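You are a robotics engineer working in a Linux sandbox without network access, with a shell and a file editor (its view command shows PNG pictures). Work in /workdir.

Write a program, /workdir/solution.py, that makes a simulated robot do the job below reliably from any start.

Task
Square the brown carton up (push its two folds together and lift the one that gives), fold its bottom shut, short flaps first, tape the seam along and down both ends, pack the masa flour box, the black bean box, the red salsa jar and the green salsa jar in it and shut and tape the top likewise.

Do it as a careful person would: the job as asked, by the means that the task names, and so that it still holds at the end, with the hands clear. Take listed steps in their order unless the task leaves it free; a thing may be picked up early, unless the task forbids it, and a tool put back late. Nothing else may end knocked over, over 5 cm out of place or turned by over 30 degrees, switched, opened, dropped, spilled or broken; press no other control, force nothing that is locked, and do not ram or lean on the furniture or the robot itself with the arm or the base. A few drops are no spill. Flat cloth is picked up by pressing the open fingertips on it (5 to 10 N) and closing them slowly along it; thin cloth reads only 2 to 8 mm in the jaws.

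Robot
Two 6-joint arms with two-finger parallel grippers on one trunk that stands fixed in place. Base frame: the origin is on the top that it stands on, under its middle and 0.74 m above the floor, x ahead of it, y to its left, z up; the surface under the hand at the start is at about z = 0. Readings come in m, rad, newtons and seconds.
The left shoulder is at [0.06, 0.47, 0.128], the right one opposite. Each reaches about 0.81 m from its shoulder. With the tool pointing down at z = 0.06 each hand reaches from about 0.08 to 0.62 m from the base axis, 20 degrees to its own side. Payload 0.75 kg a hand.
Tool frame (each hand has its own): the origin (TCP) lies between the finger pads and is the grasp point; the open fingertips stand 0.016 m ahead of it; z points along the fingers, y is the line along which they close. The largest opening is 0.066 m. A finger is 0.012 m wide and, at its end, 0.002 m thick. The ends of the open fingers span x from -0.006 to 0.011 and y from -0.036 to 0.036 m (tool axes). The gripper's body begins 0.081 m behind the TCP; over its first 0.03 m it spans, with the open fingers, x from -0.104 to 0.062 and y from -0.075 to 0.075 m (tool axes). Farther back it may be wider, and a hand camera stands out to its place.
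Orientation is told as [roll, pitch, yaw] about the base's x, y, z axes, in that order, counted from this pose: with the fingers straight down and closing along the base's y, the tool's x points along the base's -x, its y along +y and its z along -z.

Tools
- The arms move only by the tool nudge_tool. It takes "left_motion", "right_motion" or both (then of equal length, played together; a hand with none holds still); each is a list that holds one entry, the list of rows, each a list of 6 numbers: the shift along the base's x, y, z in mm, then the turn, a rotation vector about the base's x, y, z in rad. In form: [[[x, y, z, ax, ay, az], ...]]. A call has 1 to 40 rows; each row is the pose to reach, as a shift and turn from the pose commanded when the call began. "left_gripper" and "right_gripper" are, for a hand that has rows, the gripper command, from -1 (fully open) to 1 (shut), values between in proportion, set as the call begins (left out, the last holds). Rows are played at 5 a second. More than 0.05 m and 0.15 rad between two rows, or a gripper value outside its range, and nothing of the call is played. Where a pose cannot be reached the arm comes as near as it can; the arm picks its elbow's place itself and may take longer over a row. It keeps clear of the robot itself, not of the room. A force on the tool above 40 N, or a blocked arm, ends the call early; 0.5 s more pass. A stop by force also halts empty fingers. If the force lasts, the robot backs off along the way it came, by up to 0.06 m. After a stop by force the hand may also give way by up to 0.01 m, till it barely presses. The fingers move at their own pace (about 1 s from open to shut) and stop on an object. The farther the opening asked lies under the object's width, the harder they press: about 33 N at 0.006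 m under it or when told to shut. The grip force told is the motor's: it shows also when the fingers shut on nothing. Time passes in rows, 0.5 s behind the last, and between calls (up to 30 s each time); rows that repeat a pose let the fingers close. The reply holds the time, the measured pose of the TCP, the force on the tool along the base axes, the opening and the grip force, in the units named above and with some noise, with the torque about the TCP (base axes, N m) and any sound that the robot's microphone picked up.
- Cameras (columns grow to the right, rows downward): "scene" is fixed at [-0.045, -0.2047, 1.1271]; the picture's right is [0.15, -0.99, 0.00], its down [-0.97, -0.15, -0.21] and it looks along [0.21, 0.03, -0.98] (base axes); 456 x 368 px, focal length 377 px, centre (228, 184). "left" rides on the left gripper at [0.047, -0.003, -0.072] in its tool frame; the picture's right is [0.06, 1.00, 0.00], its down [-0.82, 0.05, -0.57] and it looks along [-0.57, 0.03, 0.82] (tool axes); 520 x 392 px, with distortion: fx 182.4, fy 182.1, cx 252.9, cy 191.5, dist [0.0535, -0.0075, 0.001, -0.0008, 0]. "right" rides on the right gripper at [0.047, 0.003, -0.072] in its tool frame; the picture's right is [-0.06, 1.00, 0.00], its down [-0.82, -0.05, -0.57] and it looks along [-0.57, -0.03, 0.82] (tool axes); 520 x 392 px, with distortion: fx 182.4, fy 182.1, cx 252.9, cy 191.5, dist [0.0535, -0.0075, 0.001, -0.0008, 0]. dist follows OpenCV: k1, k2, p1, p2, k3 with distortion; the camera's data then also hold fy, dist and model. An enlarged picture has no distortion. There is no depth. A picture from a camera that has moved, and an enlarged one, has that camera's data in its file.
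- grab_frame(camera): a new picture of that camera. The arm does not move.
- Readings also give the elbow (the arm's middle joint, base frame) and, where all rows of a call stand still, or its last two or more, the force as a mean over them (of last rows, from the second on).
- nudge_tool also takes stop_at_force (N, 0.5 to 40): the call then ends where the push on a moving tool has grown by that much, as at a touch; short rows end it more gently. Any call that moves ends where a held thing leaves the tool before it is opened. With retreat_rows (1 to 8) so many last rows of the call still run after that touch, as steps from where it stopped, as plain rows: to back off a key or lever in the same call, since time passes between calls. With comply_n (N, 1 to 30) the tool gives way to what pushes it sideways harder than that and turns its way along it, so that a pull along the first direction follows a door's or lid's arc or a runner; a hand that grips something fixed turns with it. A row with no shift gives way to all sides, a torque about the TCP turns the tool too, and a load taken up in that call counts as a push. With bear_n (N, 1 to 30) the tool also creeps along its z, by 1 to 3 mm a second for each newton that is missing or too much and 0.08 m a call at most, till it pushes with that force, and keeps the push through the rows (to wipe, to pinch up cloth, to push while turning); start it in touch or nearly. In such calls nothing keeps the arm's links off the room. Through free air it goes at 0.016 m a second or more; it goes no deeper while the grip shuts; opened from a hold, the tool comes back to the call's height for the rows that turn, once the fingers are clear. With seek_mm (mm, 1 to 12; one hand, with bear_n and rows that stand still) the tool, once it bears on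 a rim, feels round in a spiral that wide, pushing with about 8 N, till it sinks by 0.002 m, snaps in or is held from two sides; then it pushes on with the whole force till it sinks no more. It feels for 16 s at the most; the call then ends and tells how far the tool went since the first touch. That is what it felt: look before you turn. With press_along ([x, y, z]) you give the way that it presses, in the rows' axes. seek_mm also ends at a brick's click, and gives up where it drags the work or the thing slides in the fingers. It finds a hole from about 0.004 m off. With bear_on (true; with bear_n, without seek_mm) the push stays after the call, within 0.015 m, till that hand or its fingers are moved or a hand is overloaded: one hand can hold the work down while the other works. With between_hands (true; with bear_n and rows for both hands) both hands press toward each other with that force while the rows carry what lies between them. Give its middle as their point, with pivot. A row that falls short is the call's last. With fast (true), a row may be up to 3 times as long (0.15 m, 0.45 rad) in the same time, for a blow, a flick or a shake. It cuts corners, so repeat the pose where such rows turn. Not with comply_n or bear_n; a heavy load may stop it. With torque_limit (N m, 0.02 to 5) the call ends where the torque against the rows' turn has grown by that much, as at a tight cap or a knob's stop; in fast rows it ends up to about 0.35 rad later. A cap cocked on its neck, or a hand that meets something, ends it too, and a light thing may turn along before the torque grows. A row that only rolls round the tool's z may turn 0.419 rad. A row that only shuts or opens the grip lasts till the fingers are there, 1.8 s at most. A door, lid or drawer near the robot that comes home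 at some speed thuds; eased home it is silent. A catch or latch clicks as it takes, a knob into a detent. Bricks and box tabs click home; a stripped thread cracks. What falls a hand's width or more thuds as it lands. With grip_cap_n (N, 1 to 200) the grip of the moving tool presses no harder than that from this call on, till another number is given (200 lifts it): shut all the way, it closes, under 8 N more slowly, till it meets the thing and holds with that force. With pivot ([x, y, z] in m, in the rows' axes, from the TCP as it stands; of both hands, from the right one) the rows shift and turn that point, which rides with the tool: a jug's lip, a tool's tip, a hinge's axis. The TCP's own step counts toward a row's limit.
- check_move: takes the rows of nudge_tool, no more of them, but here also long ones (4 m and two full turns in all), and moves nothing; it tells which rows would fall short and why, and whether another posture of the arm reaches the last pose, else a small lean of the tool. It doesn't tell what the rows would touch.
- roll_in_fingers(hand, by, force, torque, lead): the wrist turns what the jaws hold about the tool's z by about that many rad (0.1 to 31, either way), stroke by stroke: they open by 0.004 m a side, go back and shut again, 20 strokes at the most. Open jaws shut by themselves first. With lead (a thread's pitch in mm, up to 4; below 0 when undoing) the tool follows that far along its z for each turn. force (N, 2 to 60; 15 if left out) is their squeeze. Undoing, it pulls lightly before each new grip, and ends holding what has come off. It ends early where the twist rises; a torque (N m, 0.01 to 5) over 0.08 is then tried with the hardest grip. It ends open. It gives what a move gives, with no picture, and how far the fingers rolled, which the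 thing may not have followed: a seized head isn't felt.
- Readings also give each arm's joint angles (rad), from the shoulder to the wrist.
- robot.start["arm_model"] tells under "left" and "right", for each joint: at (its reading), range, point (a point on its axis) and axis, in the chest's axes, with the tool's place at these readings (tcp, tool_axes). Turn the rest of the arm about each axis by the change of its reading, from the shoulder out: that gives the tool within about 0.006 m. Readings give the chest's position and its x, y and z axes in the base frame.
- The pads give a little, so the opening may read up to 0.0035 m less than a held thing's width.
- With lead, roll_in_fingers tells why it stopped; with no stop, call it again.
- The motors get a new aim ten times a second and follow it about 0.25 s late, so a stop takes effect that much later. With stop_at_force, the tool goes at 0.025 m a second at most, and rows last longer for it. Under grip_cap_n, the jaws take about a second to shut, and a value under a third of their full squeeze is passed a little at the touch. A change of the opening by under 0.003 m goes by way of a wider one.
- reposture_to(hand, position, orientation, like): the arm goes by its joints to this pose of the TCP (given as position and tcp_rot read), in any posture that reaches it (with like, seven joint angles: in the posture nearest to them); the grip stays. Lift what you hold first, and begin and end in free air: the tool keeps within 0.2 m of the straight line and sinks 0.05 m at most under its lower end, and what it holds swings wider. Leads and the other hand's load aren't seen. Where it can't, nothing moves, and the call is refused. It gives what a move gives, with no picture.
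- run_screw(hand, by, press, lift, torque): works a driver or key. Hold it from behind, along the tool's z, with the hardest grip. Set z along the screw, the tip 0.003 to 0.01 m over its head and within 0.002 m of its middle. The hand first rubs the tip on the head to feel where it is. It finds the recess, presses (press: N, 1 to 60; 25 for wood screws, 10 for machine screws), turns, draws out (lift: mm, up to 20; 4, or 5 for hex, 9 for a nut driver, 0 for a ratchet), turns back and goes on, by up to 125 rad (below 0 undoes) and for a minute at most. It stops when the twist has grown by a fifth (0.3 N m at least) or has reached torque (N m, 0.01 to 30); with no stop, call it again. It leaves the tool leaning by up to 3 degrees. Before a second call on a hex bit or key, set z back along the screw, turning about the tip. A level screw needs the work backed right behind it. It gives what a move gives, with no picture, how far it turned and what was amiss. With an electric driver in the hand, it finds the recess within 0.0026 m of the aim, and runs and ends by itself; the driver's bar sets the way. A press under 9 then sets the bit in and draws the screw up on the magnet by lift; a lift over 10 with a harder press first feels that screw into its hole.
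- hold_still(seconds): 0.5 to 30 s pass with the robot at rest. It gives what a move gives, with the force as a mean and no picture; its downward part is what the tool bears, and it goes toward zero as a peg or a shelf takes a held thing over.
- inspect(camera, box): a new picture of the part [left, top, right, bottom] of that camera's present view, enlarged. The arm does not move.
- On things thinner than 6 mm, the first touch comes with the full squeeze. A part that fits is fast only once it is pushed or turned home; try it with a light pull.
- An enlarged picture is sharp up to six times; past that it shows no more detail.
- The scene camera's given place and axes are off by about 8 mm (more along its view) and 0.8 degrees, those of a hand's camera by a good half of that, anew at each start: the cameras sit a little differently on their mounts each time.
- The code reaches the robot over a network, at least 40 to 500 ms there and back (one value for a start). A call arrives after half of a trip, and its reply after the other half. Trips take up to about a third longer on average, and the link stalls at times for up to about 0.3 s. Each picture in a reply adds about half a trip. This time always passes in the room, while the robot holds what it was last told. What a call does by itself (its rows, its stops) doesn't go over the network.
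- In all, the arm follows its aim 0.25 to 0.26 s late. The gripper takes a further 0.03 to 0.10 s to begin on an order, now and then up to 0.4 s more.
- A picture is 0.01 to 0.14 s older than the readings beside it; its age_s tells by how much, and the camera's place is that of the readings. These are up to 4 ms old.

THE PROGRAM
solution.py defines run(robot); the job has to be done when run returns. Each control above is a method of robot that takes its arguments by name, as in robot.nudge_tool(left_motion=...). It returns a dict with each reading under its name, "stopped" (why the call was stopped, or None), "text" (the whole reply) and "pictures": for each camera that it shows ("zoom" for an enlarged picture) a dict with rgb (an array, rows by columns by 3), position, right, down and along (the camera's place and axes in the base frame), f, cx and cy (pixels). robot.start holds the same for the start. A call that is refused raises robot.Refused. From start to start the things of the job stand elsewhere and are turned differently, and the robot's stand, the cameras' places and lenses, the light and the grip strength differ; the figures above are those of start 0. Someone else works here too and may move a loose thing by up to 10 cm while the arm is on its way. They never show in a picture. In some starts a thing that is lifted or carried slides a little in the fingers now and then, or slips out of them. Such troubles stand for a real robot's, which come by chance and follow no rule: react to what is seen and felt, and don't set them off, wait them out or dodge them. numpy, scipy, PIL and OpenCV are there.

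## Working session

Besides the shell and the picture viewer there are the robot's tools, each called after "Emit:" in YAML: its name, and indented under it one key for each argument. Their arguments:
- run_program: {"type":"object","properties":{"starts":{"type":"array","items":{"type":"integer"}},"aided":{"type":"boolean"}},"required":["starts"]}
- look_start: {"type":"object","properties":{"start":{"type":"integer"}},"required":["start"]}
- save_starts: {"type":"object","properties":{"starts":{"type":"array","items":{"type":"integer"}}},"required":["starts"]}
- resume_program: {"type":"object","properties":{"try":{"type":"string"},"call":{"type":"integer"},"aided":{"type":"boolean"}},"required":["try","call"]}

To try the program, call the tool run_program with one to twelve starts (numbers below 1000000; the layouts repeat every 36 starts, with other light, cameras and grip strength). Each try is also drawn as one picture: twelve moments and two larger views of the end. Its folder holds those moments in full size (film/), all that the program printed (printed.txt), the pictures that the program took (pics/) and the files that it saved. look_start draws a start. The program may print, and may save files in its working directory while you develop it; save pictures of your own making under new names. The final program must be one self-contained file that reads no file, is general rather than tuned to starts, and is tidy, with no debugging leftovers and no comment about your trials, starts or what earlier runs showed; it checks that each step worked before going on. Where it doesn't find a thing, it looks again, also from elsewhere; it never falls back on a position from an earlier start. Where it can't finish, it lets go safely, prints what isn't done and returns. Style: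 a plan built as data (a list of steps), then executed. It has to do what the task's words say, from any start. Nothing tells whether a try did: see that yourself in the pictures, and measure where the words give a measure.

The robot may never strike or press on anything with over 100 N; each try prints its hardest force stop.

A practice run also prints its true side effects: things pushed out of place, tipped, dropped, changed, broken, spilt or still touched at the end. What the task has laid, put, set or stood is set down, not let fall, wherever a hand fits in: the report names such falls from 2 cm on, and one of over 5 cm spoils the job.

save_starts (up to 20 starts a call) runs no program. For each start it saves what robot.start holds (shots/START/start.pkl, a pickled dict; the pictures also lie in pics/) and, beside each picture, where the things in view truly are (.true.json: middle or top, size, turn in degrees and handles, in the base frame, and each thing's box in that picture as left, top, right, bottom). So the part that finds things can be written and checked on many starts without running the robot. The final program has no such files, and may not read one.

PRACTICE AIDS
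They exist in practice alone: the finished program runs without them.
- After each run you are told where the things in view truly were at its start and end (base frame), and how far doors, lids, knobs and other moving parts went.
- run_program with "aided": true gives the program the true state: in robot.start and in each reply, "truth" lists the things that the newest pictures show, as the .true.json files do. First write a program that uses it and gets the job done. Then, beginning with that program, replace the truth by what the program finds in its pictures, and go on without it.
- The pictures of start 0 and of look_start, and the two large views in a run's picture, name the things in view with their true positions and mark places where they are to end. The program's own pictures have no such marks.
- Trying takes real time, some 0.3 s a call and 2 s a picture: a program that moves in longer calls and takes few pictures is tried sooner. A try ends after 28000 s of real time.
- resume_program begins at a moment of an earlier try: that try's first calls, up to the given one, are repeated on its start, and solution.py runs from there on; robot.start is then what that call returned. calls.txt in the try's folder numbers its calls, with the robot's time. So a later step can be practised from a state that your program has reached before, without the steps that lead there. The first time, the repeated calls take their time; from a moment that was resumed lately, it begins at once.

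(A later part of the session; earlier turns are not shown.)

```bash
cd /workdir && cat dev/go.py && cat dev/parts.txt && wc -l dev/*.py solution.py
```

```text
def run(robot):
    dev_run(robot, resume=('068_start0', 223))
kin.py cam.py see.py space.py rig.py calib.py things.py steps.py steps2.py plan.py
   182 dev/calib.py
    33 dev/cam.py
   184 dev/dbg.py
    21 dev/e13.py
     4 dev/go.py
   183 dev/kin.py
    77 dev/plan.py
   269 dev/rig.py
   108 dev/see.py
    76 dev/space.py
   318 dev/steps.py
   285 dev/steps2.py
   303 dev/things.py
    17 dev/x1.py
   102 dev/xh.py
  2022 solution.py
  4184 total
```

Emit:
resume_program:
  try: "068_start0"
  call: 223
  aided: true

```text
start 0: the program ran to its end; ended at 1108 s after 273 calls; force stops 1, the hardest at 40 N; side effects: none; picture: runs/069_start0/film.png
truly, at the start (base frame, m): masa flour box middle [0.235, 0.176, 0.038], turned 149.0 degrees; brown carton inside top [0.012, -0.191, 0.079], turned -89.0 degrees; black bean box middle [0.312, -0.132, 0.033], turned 86.0 degrees; red salsa jar middle [0.41, 0.084, 0.036], turned 130.0 degrees; green salsa jar middle [0.223, -0.033, 0.036], turned 179.0 degrees; red tape gun middle [0.328, -0.435, 0.029], turned -87.0 degrees; brown carton back top flap middle [0.147, -0.339, 0.011], turned to 0.0 degrees (shut 90.0, open 0.0); brown carton back wall middle [0.058, -0.34, 0.011], turned to 178.0 degrees (shut 90.0, open 0.0); brown carton front top flap middle [0.145, -0.189, 0.002], turned to 0.0 degrees (shut 90.0, open 0.0); brown carton left top flap middle [0.141, -0.159, 0.008], turned to 0.0 degrees (shut 90.0, open 0.0); brown carton back bottom flap middle [-0.031, -0.341, 0.011], turned to 0.0 degrees (shut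 90.0, open 0.0); carton leaflet middle [0.603, -0.216, 0.133], turned -76.0 degrees; brown carton left wall middle [0.056, -0.16, 0.008], turned to 2.0 degrees (shut 90.0, open 0.0)
truly, at the end (base frame, m): red tape gun middle [0.327, -0.438, 0.029], turned -85.0 degrees; brown carton front top flap middle [0.189, 0.044, 0.103], turned to 90.2 degrees (shut 90.0, open 0.0); brown carton right top flap middle [0.271, 0.034, 0.099], turned to 90.0 degrees (shut 90.0, open 0.0); brown carton back wall middle [0.239, -0.061, 0.052], turned to 92.6 degrees (shut 90.0, open 0.0); brown carton back top flap middle [0.225, -0.025, 0.103], turned to 90.3 degrees (shut 90.0, open 0.0); brown carton left top flap middle [0.143, -0.016, 0.099], turned to 90.0 degrees (shut 90.0, open 0.0); brown carton left wall middle [0.108, -0.032, 0.052], turned to 87.4 degrees (shut 90.0, open 0.0)
truly, parts that move: brown carton back top flap turns from 90 (shut) to 0 (open) degrees: 0 at the start, -82.6 to 90.7 on the way, 90.3 at the end; brown carton back wall turns from 90 (shut) to 0 (open) degrees: 178 at the start, 88.1 to 178 on the way, 92.6 at the end; brown carton front top flap turns from 90 (shut) to 0 (open) degrees: 0 at the start, -79.8 to 90.3 on the way, 90.2 at the end; brown carton left top flap turns from 90 (shut) to 0 (open) degrees: 0 at the start, -39.3 to 101.9 on the way, 90 at the end; brown carton back bottom flap turns from 90 (shut) to 0 (open) degrees: 0 at the start, 0 to 90.9 on the way, 90 at the end; brown carton left wall turns from 90 (shut) to 0 (open) degrees: 2 at the start, 2 to 91.9 on the way, 87.4 at the end; brown carton right wall turns from 90 (shut) to 0 (open) degrees: 91.8 at the start, 87.4 to 91.9 on the way, 87.4 at the end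; brown carton right bottom flap turns from 90 (shut) to 0 (open) degrees: 49.3 at the start, 49.3 to 100.9 on the way, 89.7 at the end
Could not shut the top: a move ended early (stopped in row 20 (right hand): the force on the tool passed its limit at 40 N (the readings are from after the stop); the commanded pose is now the measured one).
ok 496 1108.0
```

View /workdir/runs/069_start0/film.png

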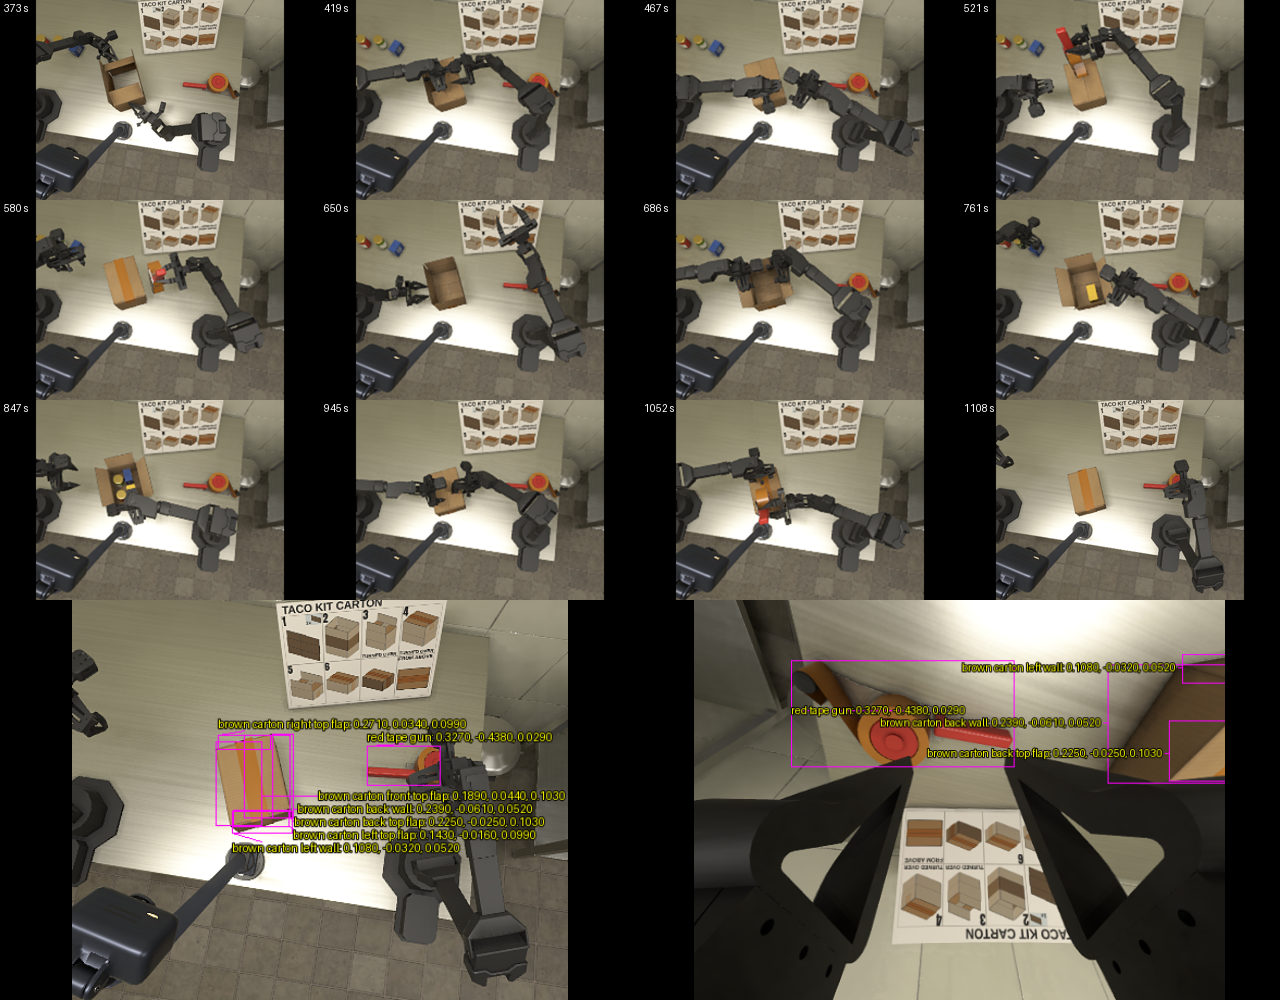

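```bash
cd /workdir && cat lg.sh && ./lg.sh 069 | cut -c1-220 | tail -120
```

```text
#!/bin/bash
# lg.sh run-glob [grep pattern] : log of a dev run
for d in $(ls -d /workdir/runs/$1*); do echo "== $d"; grep -E "${2:-SEE|STAGE|PRINT|!!|~~}" $d/log.txt | sed -e 's/backW=[0-9]* //; s/leftW=[0-9]* //; s/rightW=[0-9]*//; s/handle (-234, 37, 0)~//; s/centre (-141, 55, 0)~//; s/dev_run\///; s/  */ /g; s/, /,/g' | cut -c1-${3:-200}; done
== /workdir/runs/069_start0
[223 0s] STAGE 7 tape the bottom cpu 0
[226 473s] SEE see_gun True [0.78,0.89] cpu 0.1 [0.279,-0.576,-1.518] err at grip [-2.8,-1.7,0.0] 0.0
[230 479s] SEE see_gun_grip None [0.91] cpu 0.1 grip [-175.8,37.0,-4.9] alpha 90.0 twist 0.0 TRUE [-231.3,38.3,-0.9] [-138.2,56.2,-1.0]
[233 488s] SEE see_gun_grip None [0.95] cpu 0.1 grip [-175.3,37.0,-4.7] alpha 88.7 twist -0.3 TRUE [-232.8,37.6,1.3] [-138.9,53.6,0.6]
[236 496s] lay/dab/move R [0.403,0.074,0.299] err [-0.2,-0.2,-2.0] F [-14.9,-13.6,-6.4] gap 22.0 !! ['heard: rip']
[237 499s] lay/dab/move R [0.404,0.074,0.317] err [1.4,-0.6,-1.9] F [-2.2,-2.5,-3.5] gap 22.1 !! ['heard: rip']
[238 502s] lay/dab/move R [0.404,0.073,0.335] err [1.4,-0.9,-0.8] F [-16.8,-13.6,-8.3] gap 22.1 !! ['heard: rip']
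[239 502s] SEE see_gun_grip None [0.96] cpu 0.1 grip [-176.0,37.0,-4.5] alpha 88.8 twist -1.3 TRUE [-231.9,35.6,0.8] [-138.2,52.0,-0.6]
[241 508s] lay/dab/move R [0.336,0.074,0.382] err [0.1,-0.4,4.3] F [0.0,-1.2,-9.5] gap 22.0 !! ['heard: rip']
[242 510s] lay/dab/move R [0.326,0.069,0.379] err [-0.5,-0.4,3.1] F [0.4,0.8,-9.0] gap 22.0 !! ['heard: rip']
[243 512s] lay/dab/move R [0.317,0.064,0.378] err [-0.1,-1.1,2.6] F [1.1,1.4,-8.5] gap 22.0 !! ['heard: rip']
[244 514s] lay/dab/move R [0.307,0.059,0.377] err [-0.3,-1.4,3.2] F [0.1,0.6,-9.0] gap 22.0 !! ['heard: rip']
[245 516s] lay/dab/move R [0.297,0.054,0.373] err [0.2,-0.9,1.6] F [0.6,0.1,-10.1] gap 22.0 !! ['heard: rip']
[248 521s] SEE see_gun_grip None [0.96] cpu 0.1 grip [-174.9,37.0,-4.8] alpha 90.6 twist -0.1 TRUE [-232.1,34.5,1.5] [-138.2,52.0,1.4]
[249 524s] lay/dab/move R [0.275,0.044,0.374] err [0.3,-0.9,1.6] F [0.9,1.0,-9.5] gap 22.0 !! ['heard: rip']
[250 526s] lay/dab/move R [0.245,0.03,0.379] err [-0.1,-0.5,3.3] F [0.8,0.6,-10.0] gap 22.0 !! ['heard: rip']
[251 529s] lay/dab/move R [0.214,0.014,0.379] err [-0.7,-1.1,1.2] F [0.3,0.5,-9.0] gap 22.0 !! ['heard: rip']
[252 532s] lay/dab/move R [0.184,-0.0,0.379] err [-0.4,-1.0,1.5] F [0.3,0.6,-8.9] gap 22.0 !! ['heard: rip']
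[253 534s] lay/dab/move R [0.154,-0.015,0.38] err [-0.4,-0.9,3.5] F [2.8,1.9,-8.2] gap 22.0 !! ['heard: rip']
[254 537s] lay/dab/move R [0.124,-0.031,0.375] err [-1.1,-1.8,1.4] F [-0.1,0.9,-9.5] gap 22.0 !! ['heard: rip']
[255 539s] lay/dab/move R [0.095,-0.045,0.37] err [-0.5,-2.1,0.4] F [-0.1,0.8,-9.5] gap 22.0 !! ['heard: rip']
[259 550s] SEE see_gun_grip None [0.94] cpu 0.1 grip [-174.6,37.0,-5.0] alpha 91.6 twist 0.3 TRUE [-233.9,35.6,3.1] [-140.2,52.4,2.4]
[261 558s] lay/dab/move R [-0.027,-0.105,0.248] err [1.0,-0.9,1.1] F [2.2,8.9,-5.5] gap 22.0 !! ['heard: rip']
[262 560s] lay/dab/move R [-0.026,-0.105,0.23] err [1.8,-1.4,0.1] F [1.5,8.1,-6.7] gap 22.1 !! ['heard: rip']
[264 562s] SEE see_gun_grip None [0.95] cpu 0.1 grip [-174.0,37.0,-5.0] alpha 92.4 twist 2.9 TRUE [-233.7,36.7,3.0] [-140.4,53.5,2.5]
[265 566s] lay/dab/move R [-0.026,-0.105,0.208] err [2.0,-1.2,-0.0] F [2.6,7.8,-7.7] gap 22.3 !! ['heard: rip']
[266 566s] SEE see_gun_grip None [0.96] cpu 0.1 grip [-173.9,37.0,-5.1] alpha 92.7 twist 4.1 TRUE [-233.9,37.0,3.4] [-140.4,53.5,2.8]
[267 573s] tape/guide/move R [0.127,-0.161,0.353] err [-2.3,-1.5,-0.4] F [-1.3,1.9,-9.1] gap 22.3 !! ['heard: snap']
[268 573s] SEE see_gun_grip None [0.95] cpu 0.1 grip [-173.5,37.0,-5.4] alpha 93.0 twist 4.4 TRUE [-232.8,35.2,3.9] [-139.2,52.5,2.5]
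[274 584s] SEE see_carton None [0.97] cpu 0.9 [239.2,12.9] 26.5 flaps [90,90,93,91] TRUE [237.5,12.5,127.0,26.4] backB=90 frontB=90 leftB=90 rightB=90 
[274 584s] STAGE 8 put the tape gun back cpu 3
[276 588s] SEE see_gun_grip None [0.96] cpu 0.2 grip [-173.7,37.0,-5.1] alpha 92.2 twist 2.1 TRUE [-230.9,35.8,2.2] [-138.3,52.8,0.8]
[282 600s] SEE see_gun True [0.78,0.89] cpu 0.2 [0.283,-0.58,-1.488] err at grip [-1.8,-1.9,0.0] 0.7
[282 600s] STAGE 9 turn the carton over cpu 3
[287 608s] SEE see_carton None [0.97] cpu 1.1 [239.8,13.9] 26.4 flaps [91,90,93,92] TRUE [237.5,12.5,127.0,26.4] backB=90 frontB=90 leftB=90 rightB=90 
[298 645s] STAGE 10 open the top cpu 5
[307 664s] SEE see_carton None [0.98] cpu 1.5 [237.1,15.6] 24.0 flaps [0,4,7,0] TRUE [234.5,14.5,52.0,24.0] backB=90 frontB=90 leftB=90 rightB=90 
[325 714s] SEE see_carton None [0.95] cpu 1.4 [238.0,17.1] 23.0 flaps [-17,-14,-41,-40] TRUE [234.5,16.5,52.0,22.8] backB=90 backT=-41 frontB=90 frontT=-39 leftB=90 leftT=-17 rightB=90 rightT=-18 
[325 714s] STAGE 11 pack the masa flour box cpu 8
[328 722s] SEE see_good True [0.99] cpu 0.1 masa [0.4,0.641,0.471] err [1.3,-1.8] -0.0
[339 749s] SEE see_packed True [0.9] cpu 0.0 masa flour box true off [0.8,1.7,0.0] tilt 0
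[339 749s] STAGE 12 pack the black bean box cpu 9
[342 754s] SEE see_good True [0.98] cpu 0.1 black [0.421,0.351,2.83] err [0.5,-1.1] -0.9
[355 782s] SEE see_packed True [0.99] cpu 0.1 black bean box true off [2.7,2.1,0.0] tilt 0
[355 782s] STAGE 13 pack the red salsa jar cpu 9
[358 788s] SEE see_good True [0.99] cpu 0.1 red s [0.431,0.547,1.075] err [0.3,-2.1] 0.0
[369 810s] SEE see_packed True [0.9] cpu 0.1 red salsa jar true off [-0.3,-1.9,-0.5] tilt 0
[369 810s] STAGE 14 pack the green salsa jar cpu 9
[372 816s] SEE see_good True [0.99] cpu 0.1 green [0.441,0.449,1.342] err [-1.0,-1.9] 0.0
[383 838s] SEE see_packed True [0.97] cpu 0.1 green salsa jar true off [-0.3,-3.2,-0.5] tilt 0
[383 838s] STAGE 15 shut the top cpu 10
[388 842s] SEE see_carton None [0.93] cpu 1.0 [238.1,16.6] 23.0 flaps [-17,-14,-40,-40] TRUE [234.5,16.5,52.0,22.8] backB=90 backT=-41 frontB=90 frontT=-39 leftB=90 leftT=-17 rightB=90 rightT=-18 
[395 865s] ~~ fold_long_flaps/move right {'arm': -12}
[396 870s] fold_long_flaps/move R [0.286,-0.049,0.17] err [25.8,-29.6,71.1] F [2.8,2.7,-0.9] gap 65.8 !! ['stopped in row 20 (right hand): the force on the tool passed its limit at 40 N (the readings 
[396 870s] PRINT Could not shut the top: a move ended early (stopped in row 20 (right hand): the force on the tool passed its limit at 40 N (the readings are from after the stop); the commanded pose i
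[411 896s] SEE see_carton None [0.94] cpu 2.1 [207.3,10.7] 22.5 flaps [84,90,-7,-40] TRUE [205.5,10.5,52.0,22.8] backB=90 backT=-8 frontB=90 frontT=-39 leftB=90 leftT=47 rightB=90 rightT=94 
[417 917s] ~~ fold_long_flaps/move right {'arm': -12}
[418 922s] ~~ fold_long_flaps/move left {'arm': -12}
[431 955s] SEE see_carton None [0.96] cpu 2.1 [206.4,9.8] 22.8 flaps [88,88,56,52] TRUE [205.5,10.0,52.0,23.1] backB=90 backT=53 frontB=90 frontT=46 leftB=90 leftT=89 rightB=90 rightT=89 
[431 955s] ~~ hold_seam/press_seam/travel left {'pole': -2}
[432 962s] ~~ hold_seam/press_seam/move left {'pole': 2}
[436 966s] SEE see_carton None [0.94] cpu 1.0 [208.0,10.8] 22.7 flaps [90,90,93,93] TRUE [205.5,10.0,52.0,23.1] backB=90 backT=90 frontB=90 frontT=90 leftB=90 leftT=90 rightB=90 rightT=90 
[436 966s] STAGE 16 tape the top cpu 16
[439 974s] SEE see_gun True [0.77,0.88] cpu 0.1 [0.283,-0.58,-1.49] err at grip [-1.9,-1.8,0.0] 0.7
[443 980s] SEE see_gun_grip None [0.92] cpu 0.1 grip [-174.0,37.0,-4.7] alpha 90.0 twist 0.0 TRUE [-230.6,38.4,-0.8] [-136.9,56.1,-1.2]
[446 988s] SEE see_gun_grip None [0.96] cpu 0.2 grip [-173.3,37.0,-4.3] alpha 89.3 twist 0.3 TRUE [-231.1,36.7,1.9] [-137.3,54.1,0.5]
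[449 997s] lay/dab/move R [0.359,0.11,0.224] err [-0.9,-0.2,-0.3] F [-12.3,-12.9,-3.9] gap 21.7 !! ['heard: rip']
[450 1000s] lay/dab/move R [0.361,0.11,0.242] err [0.3,-0.5,-0.9] F [-12.2,-13.2,-5.4] gap 21.7 !! ['heard: rip']
[451 1003s] lay/dab/move R [0.361,0.11,0.26] err [0.5,-0.6,-0.1] F [-7.8,-9.2,-5.4] gap 21.7 !! ['heard: rip']
[452 1003s] SEE see_gun_grip None [0.97] cpu 0.1 grip [-174.5,37.0,-4.7] alpha 85.9 twist -0.6 TRUE [-230.7,34.6,0.3] [-137.6,53.2,-0.6]
[454 1008s] lay/dab/move R [0.314,0.065,0.305] err [-0.7,-1.1,2.2] F [0.8,1.2,-8.7] gap 21.7 !! ['heard: rip']
[455 1011s] lay/dab/move R [0.304,0.061,0.305] err [-0.9,-0.4,4.2] F [-0.6,0.7,-9.4] gap 21.7 !! ['heard: rip']
[456 1013s] lay/dab/move R [0.293,0.057,0.303] err [-1.8,-0.9,3.0] F [1.4,1.2,-8.9] gap 21.7 !! ['heard: rip']
[457 1015s] lay/dab/move R [0.283,0.052,0.303] err [-1.5,-1.2,4.6] F [3.1,1.6,-8.1] gap 21.7 !! ['heard: rip']
[458 1017s] lay/dab/move R [0.272,0.048,0.301] err [-2.0,-1.3,3.7] F [-0.3,0.5,-9.3] gap 21.7 !! ['heard: rip']
[459 1019s] ~~ tape/leave_seam/move left {'pole': -2}
[461 1022s] SEE see_gun_grip None [0.97] cpu 0.1 grip [-175.0,37.0,-4.2] alpha 87.1 twist -0.1 TRUE [-232.1,34.6,1.3] [-138.2,51.7,0.2]
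[462 1025s] lay/dab/move R [0.251,0.039,0.303] err [-0.9,-0.2,3.6] F [0.7,1.1,-8.9] gap 21.7 !! ['heard: rip']
[463 1027s] lay/dab/move R [0.22,0.026,0.306] err [-0.6,-0.7,3.2] F [0.3,0.3,-9.8] gap 21.7 !! ['heard: rip']
[464 1030s] lay/dab/move R [0.19,0.012,0.307] err [-0.2,-1.4,2.7] F [0.4,0.2,-9.4] gap 21.7 !! ['heard: rip']
[465 1032s] lay/dab/move R [0.158,-0.001,0.306] err [-1.3,-1.2,1.4] F [1.4,0.4,-9.8] gap 21.7 !! ['heard: rip']
[466 1035s] lay/dab/move R [0.126,-0.013,0.305] err [-2.2,-1.0,1.7] F [-0.3,0.1,-9.6] gap 21.7 !! ['heard: rip']
[467 1038s] lay/dab/move R [0.097,-0.027,0.302] err [-0.9,-1.7,1.4] F [0.8,0.8,-10.9] gap 21.7 !! ['heard: rip']
[468 1040s] lay/dab/move R [0.068,-0.039,0.298] err [0.4,-1.3,1.9] F [0.9,0.2,-10.1] gap 21.7 !! ['heard: rip']
[473 1052s] SEE see_gun_grip None [0.92] cpu 0.1 grip [-174.5,37.0,-4.4] alpha 87.3 twist 0.1 TRUE [-232.9,35.1,2.5] [-139.1,52.0,1.5]
[475 1060s] lay/dab/move R [-0.059,-0.091,0.176] err [0.8,-0.2,2.9] F [-0.8,7.2,-10.0] gap 22.0 !! ['heard: rip']
[476 1063s] lay/dab/move R [-0.059,-0.091,0.16] err [0.6,-0.2,3.8] F [0.1,6.5,-11.3] gap 22.0 !! ['heard: rip']
[477 1065s] lay/dab/move R [-0.059,-0.091,0.14] err [0.4,-0.1,1.9] F [-0.4,5.8,-12.0] gap 22.1 !! ['heard: rip']
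[478 1065s] SEE see_gun_grip None [0.95] cpu 0.1 grip [-173.8,37.0,-4.2] alpha 90.0 twist 3.1 TRUE [-233.9,36.3,3.9] [-139.8,54.5,3.2]
[479 1072s] tape/guide/move R [0.092,-0.158,0.281] err [-2.5,-1.3,0.6] F [1.7,5.8,-4.7] gap 22.1 !! ['heard: snap']
[480 1072s] SEE see_gun_grip None [0.94] cpu 0.2 grip [-173.7,37.0,-4.3] alpha 90.1 twist 3.1 TRUE [-232.7,34.5,3.4] [-139.0,52.8,2.7]
[486 1084s] SEE see_carton None [0.97] cpu 1.0 [207.8,9.3] 22.6 flaps [90,91,93,90] TRUE [206.5,9.0,52.0,22.6] backB=90 backT=90 frontB=90 frontT=90 leftB=90 leftT=90 rightB=90 rightT=90 
[486 1084s] STAGE 17 put the tape gun back cpu 19
[488 1088s] SEE see_gun_grip None [0.97] cpu 0.2 grip [-173.6,37.0,-4.4] alpha 89.4 twist 2.4 TRUE [-231.2,35.5,1.9] [-138.1,53.2,0.7]
[494 1100s] SEE see_gun True [0.75,0.88] cpu 0.1 [0.285,-0.58,-1.472] err at grip [-4.0,-1.4,0.0] 0.7
[494 1100s] STAGE 18 take the hands clear cpu 19
```

```bash
cd /workdir && cat dev/rig.py dev/plan.py
```

```text
# ---- Moving ----

OPEN = 0.066
# For each joint: how far it sags under the arm's weight, how far it sticks (bare, and for its sag), and its N m per rad.
GIVE = vec(0, 0.0312, 0.0276, 0.108, 0.084, 0)
FRICTION = vec(0.0048, 0.0026, 0.0079, 0.0021, 0.0017, 0.0044)
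LOAD_FRICTION = vec(0, 0.52, 0.06, 0.18, 0.38, 0)
STIFFNESS = vec(70, 265, 227, 77, 99, 45)


def path_of(start, targets, speed=0.15, spin=0.6):
    """Poses at five a second on straight lines through the targets."""
    out = []
    for end in targets:
        d, a = apart(start, end)
        n = max(1, int(np.ceil(5 * max(d / speed, a / spin))))
        out += [blend(start, end, (i + 1) / n) for i in range(n)]
        start = end
    return out


class Arm:
    """What is known of one arm. Joint angles and poses are the true ones, after calibration."""

    def __init__(self, side, reading):
        self.side = side
        self.offset = np.zeros(6)
        self.lens = np.eye(4)
        self.lean = np.zeros(6)
        self.trim = np.zeros(6)
        self.holds = self.took = self.load = None
        self.burden = np.zeros(4)
        self.take(reading)
        self.resync()

    def take(self, reading):
        self.raw = np.delete(reading[self.side + '_joint angles'], 2) * SIGN[self.side]
        turn = Rot.from_euler('xyz', reading[self.side + '_tcp_rot']).as_matrix() @ DOWN
        self.told = pose(reading[self.side + '_position'], turn)
        self.gap = reading[self.side + '_finger_gap']
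        self.squeeze = reading[self.side + '_grasp_force']
        self.force = np.array(reading[self.side + '_wrist_force'])

    def sag(self, q):
        """How far the soft joints hang beyond their command; the burden is a place on the tool and a share of the hand's weight."""
        T, points, axes = chain(self.side, q)
        levers = (0.37 * vec(0, 1, 0, 0, 0, 0)[:, None] * (points[2] - points) + 0.21 * vec(0, 1, 1, 0, 0, 0)[:, None] * (points[3] - points)
                  + at(T, vec(-0.015, 0, -0.125)) - points + self.burden[3] * (at(T, self.burden[:3]) - points))
        return -np.cross(axes, levers)[:, 2] * GIVE

    def resync(self):
        """After a stop the command is the pose that the arm stands in."""
        self.cmd, self.goal, self.anchored = self.told, self.q, False
        self.lean, self.trim = np.zeros(6), np.zeros(6)

    @property
    def q(self):
        return self.raw + self.offset

    @property
    def T(self):
        return fk(self.side, self.q) @ inv(fk(self.side, self.raw)) @ self.told

    @property
    def aimed(self):
        return fk(self.side, self.goal)

    def solve(self, poses, near=None):
        """Joint angles along a path of poses."""
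        out, q = [], self.goal if near is None else near
        for T in poses:
            q = ik(self.side, T, q)
            if margin(None if q is None else q - self.offset) < 0.01:
                raise Trouble('the %s arm cannot reach %s' % (self.side, np.round(T[:3, 3], 3)))
            out.append(q)
        return out

    def pressing(self, T, force, point=(0, 0, 0.017)):
        """The pose to aim at so that the tool, held up at T, pushes with this force at one of its points."""
        q = ik(self.side, T, self.goal)
        if q is None:
            return T
        _, points, axes = chain(self.side, q)
        return fk(self.side, q + np.cross(axes, at(T, point) - points) @ force / STIFFNESS)

    def swing(self, corners):
        """Joint angles along straight lines in joint space."""
        out = []
        for start, end in zip([self.goal] + corners, corners):
            P = [fk(self.side, q) for q in np.linspace(start, end, 11)]
            d, a = np.max([apart(A, B) for A, B in zip(P, P[1:])], 0) * 10
            n = int(max(d / 0.042, a / 0.135, np.abs(end - start).max() / 0.17)) + 1
            out += list(np.linspace(start, end, n + 1)[1:])
        return out

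    def commands(self, joints):
        """Poses to command so that the joints, soft and sticky, pass through these angles."""
        out = []
        for q in joints:
            sag = self.sag(q)
            friction = FRICTION + LOAD_FRICTION * abs(sag)
            self.lean = np.clip(self.lean + 5 * (q - self.goal) / friction, -1, 1)
            self.goal = q
            out.append(fk(self.side, q - self.offset - sag + self.lean * friction + self.trim))
        return out


class Rig:
    """The robot's controls, in true poses."""

    def __init__(self, robot):
        self.robot = robot
        self.arms = {s: Arm(s, robot.start) for s in SIDES}
        self.left, self.right = self.arms['left'], self.arms['right']
        self.lenses = {name: Camera(robot.start['pictures'][name]) for name in ('scene', *SIDES)}
        self.scene = self.lenses['scene']
        self.tints = {name: table_tint(lens) for name, lens in self.lenses.items()}
        self.mounts = {s: inv(self.arms[s].told) @ self.lenses[s].told for s in SIDES}
        self.heard = ''
        self.boxes = dict(FIXTURES)

    def call(self, name, **args):
        try:
            reply = getattr(self.robot, name)(**args)
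        except self.robot.Refused as refusal:
            for arm in self.arms.values():
                arm.resync()
            raise Trouble('%s was refused (%s)' % (name, refusal))
        if 'left_position' in reply:
            for arm in self.arms.values():
                arm.take(reply)
        return reply

    def play(self, joints, gaps=None):
        """Runs the arms together through lists of joint angles."""
        n = max(len(j) for j in joints.values())
        cmds = {a: a.commands(list(j) + [j[-1]] * (n - len(j))) for a, j in joints.items()}
        rows, last = {a: [] for a in cmds}, {a: a.cmd for a in cmds}
        for i in range(n):
            steps = [apart(last[a], c[i]) for a, c in cmds.items()]
            k = int(max(max(d / 0.049, t / 0.147) for d, t in steps)) + 1
            for a, c in cmds.items():
                rows[a] += [blend(last[a], c[i], (j + 1) / k) for j in range(k)]
                last[a] = c[i]
        self.heard = ''
        for i in range(0, len(rows[a]), 40):
            args = {}
            for a, poses in rows.items():
                args[a.side + '_motion'] = [[
                    np.r_[(T[:3, 3] - a.cmd[:3, 3]) * 1000, rotvec(T[:3, :3] @ a.cmd[:3, :3].T)].round(5).tolist()
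                    for T in poses[i:i + 40]]]
                a.cmd = poses[i:i + 40][-1]
                if gaps and a in gaps:
                    args[a.side + '_gripper'] = float(1 - 2 * np.clip(gaps[a] / OPEN, 0, 1))
            reply = self.call('nudge_tool', **args)
            self.heard += reply['text']
            if reply['stopped'] or 'out of reach' in reply['text']:
                for a in rows:
                    a.resync()
                raise Trouble('a move ended early (%s)' % (reply['stopped'] or 'out of reach'))

    def move(self, arm, *targets, speed=0.15, spin=0.6):
        self.play({arm: arm.solve(path_of(arm.aimed, targets, speed, spin))})

    def move_both(self, *pairs, speed=0.15, spin=0.6):
        """The left and the right hand through pairs of targets, arriving at each pair together."""
        paths, last = {self.left: [], self.right: []}, (self.left.aimed, self.right.aimed)
        for pair in pairs:
            n = max(len(path_of(A, [B], speed, spin)) for A, B in zip(last, pair))
            for path, A, B in zip(paths.values(), last, pair):
                path += [blend(A, B, (i + 1) / n) for i in range(n)]
            last = pair
        self.play({a: a.solve(p) for a, p in paths.items()})

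    def other(self, arm):
        return self.left if arm is self.right else self.right

    def space(self, arm, without=()):
        other = self.other(arm)
        boxes = {name: box for name, box in self.boxes.items() if name not in without}
        return Space(arm.side, boxes, balls(other.side, other.goal, other.load), arm.load)

    def posture(self, arm, poses):
        """The joint angles nearest to the present ones from which the tool can pass through these poses."""
        path = [poses[0]] + path_of(poses[0], poses[1:])
        for q in sorted(postures(arm.side, poses[0]), key=lambda q: length([arm.goal, q])):
            try:
                joints = arm.solve(path, q)
            except Trouble:
                continue
            if len(joints) < 2 or np.abs(np.diff(joints, axis=0)).max() < 0.6:
                return q
        raise Trouble('the %s arm cannot reach %s' % (arm.side, np.round(poses[-1][:3, 3], 3)))

    def travel(self, arm, goal, *onward, gap=None):
        """Goes round what is in the way, to joint angles or to a pose from which the onward poses are reached."""
        q = goal if goal.ndim == 1 else self.posture(arm, [goal, *onward])
        gaps = None if gap is None else {arm: gap}
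        if gap is None and arm.anchored and np.abs(arm.goal - q).max() < 0.001:
            return
        for last in (False, False, True):
            try:
                if not arm.anchored or apart(arm.T, arm.aimed)[0] > 0.007:
                    self.anchor(arm, arm.q)
                corners, start, arm.trim = [], arm.goal, np.zeros(6)
                for end in self.space(arm).route(arm.goal, q):
                    if start[4] * end[4] < 0:
                        before, after = np.clip((start[4] - np.sign(start[4]) * vec(0.25, -0.25)) / (start[4] - end[4]), 0, 1)
                        self.play({arm: arm.swing(corners + [start + (end - start) * before])}, gaps)
                        self.anchor(arm, start + (end - start) * after)
                        corners = []
                    corners.append(end)
                    start = end
                self.play({arm: arm.swing(corners) + [q]}, gaps)
                if np.abs(arm.q - q).max() > 0.2:
                    arm.resync()
                    raise Trouble('the %s arm ended in another posture' % arm.side)
                return
            except Trouble:
                if last or (arm.load is not None and arm.gap < 0.01):
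                    raise

    def travel_both(self, pairs, gaps=(OPEN, OPEN)):
        """Each hand in turn to the first of these pairs of poses."""
        for i, arm in ((1, self.right), (0, self.left)):
            self.travel(arm, *[pair[i] for pair in pairs], gap=gaps[i])

    def anchor(self, arm, q):
        """Commands joint angles outright; this also takes the wrist through its stretched posture."""
        arm.trim = np.zeros(6)
        T = arm.commands([q])[0]
        self.call('reposture_to', hand=arm.side, position=T[:3, 3].tolist(),
                  orientation=Rot.from_matrix(T[:3, :3] @ DOWN).as_euler('xyz').tolist(),
                  like=np.insert((q - arm.offset) * SIGN[arm.side], 2, 0).tolist())
        arm.cmd, arm.anchored = T, True

    def settle(self, *arms, within=0.0015, tries=2):
        """Takes out what the joints have fallen short by, in free air."""
        for _ in range(tries):
            off = [a for a in arms if apart(a.T, a.aimed)[0] > within]
            if not off:
                return
            for a in off:
                error = a.goal - a.q
                a.lean = np.where(abs(error) > 0.002, np.sign(error), a.lean)
                a.trim += np.clip(error, -0.01, 0.01) * 0.8
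            self.play({a: [a.goal] for a in off})

    def grip(self, arm, gap):
        self.play({arm: [arm.goal] * 4}, {arm: gap})

    def place_of(self, name):
        if name == 'scene':
            return self.scene.T
        return self.arms[name].T @ self.mounts[name] @ self.arms[name].lens

    def look(self, name, around):
        """A picture from a camera, enlarged to the given points."""
        lens, place = self.lenses[name], self.place_of(name)
        size = vec(*lens.rgb.shape[1::-1])
        px = np.clip(lens.project(np.reshape(around, (-1, 3)), place), 0, size)
        half = size / 2 * np.clip((np.ptp(px, axis=0) / size).max(), 1 / 6, 1)
        middle = np.clip((px.min(0) + px.max(0)) / 2, half, size - half)
        box = np.r_[middle - half, middle + half].round().astype(int).tolist()
        view = View(self.call('inspect', camera=name, box=box)['pictures']['zoom'], self.tints[name])
        view.T = self.place_of(name)
        return view


# ---- The plan ----

def lay_down(job, arm):
    """Puts what a hand still holds back where it was taken from."""
    job.anchor(arm, arm.q)
    name = arm.holds
    if name == 'gun' and arm.gap > 0.01:
        put_gun_back(job)
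    elif name in GOODS and arm.gap > 0.01:
        job.travel(arm, shift(arm.took, 0.03 * Z), arm.took)
        job.move(arm, arm.took, speed=0.05)
        job.note_good(name, ground(job.places[name]))


def let_go(job, arm):
    job.anchor(arm, arm.q)
    release(job, arm, OPEN)
    job.move(arm, shift(arm.aimed, 0.02 * Z - 0.04 * arm.aimed[:3, 2]), speed=0.08)


def back_off(job):
    """Lays down what the hands hold and takes them clear of the work."""
    for step, *args in [(step, arm) for step in (lay_down, let_go) for arm in (job.right, job.left)] + [(Job.rest,)]:
        try:
            step(job, *args)
        except Trouble as trouble:
            print('While backing off: %s.' % trouble)
    job.pressed = False


SHUT = [(Job.see_carton,), (fold_short_flaps,), (fold_long_flaps,), (hold_seam,)]
TAPE = [(hold_seam,), (take_gun,), (tape,)]

# Each stage is a list of steps with their arguments. After trouble the hands back off and the stage begins again.
PLAN = [
    ('calibrate the arms and cameras', [(calibrate,)]),
    ('find the things', [(survey,)]),
    ('clear the table', [(clear_table,)]),
    ('square the carton up', [(slide_to_middle,), (square_up,)]),
    ('stand the carton on its top', [(stand_up,)]),
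    ('crease the short bottom flaps', [(Job.see_carton,), (crease_short_flaps,), (turn_to_spot,)]),
    ('shut the bottom', SHUT),
    ('tape the bottom', TAPE),
    ('put the tape gun back', [(put_gun_back,)]),
    ('turn the carton over', [(Job.see_carton,), (turn_over,)]),
    ('open the top', [(open_wide,)]),
    *[('pack the ' + name, [(pack, name)]) for name in GOODS],
    ('shut the top', SHUT),
    ('tape the top', TAPE),
    ('put the tape gun back', [(put_gun_back,)]),
    ('take the hands clear', [(Job.rest,)]),
]
ATTEMPTS = 4


def perform(job, what, steps):
    """Runs one stage; False if it fails every time."""
    for _ in range(ATTEMPTS):
        try:
            for step, *args in steps:
                step(job, *args)
            return True
        except Trouble as trouble:
            print('Could not %s: %s.' % (what, trouble))
        back_off(job)
    return False


def run(robot):
    job = Job(robot)
    for i, (what, steps) in enumerate(PLAN):
        if not perform(job, what, steps):
            print('Not done: %s.' % '; '.join(what for what, _ in PLAN[i:]))
            return
    print('The carton is packed and taped.')
```

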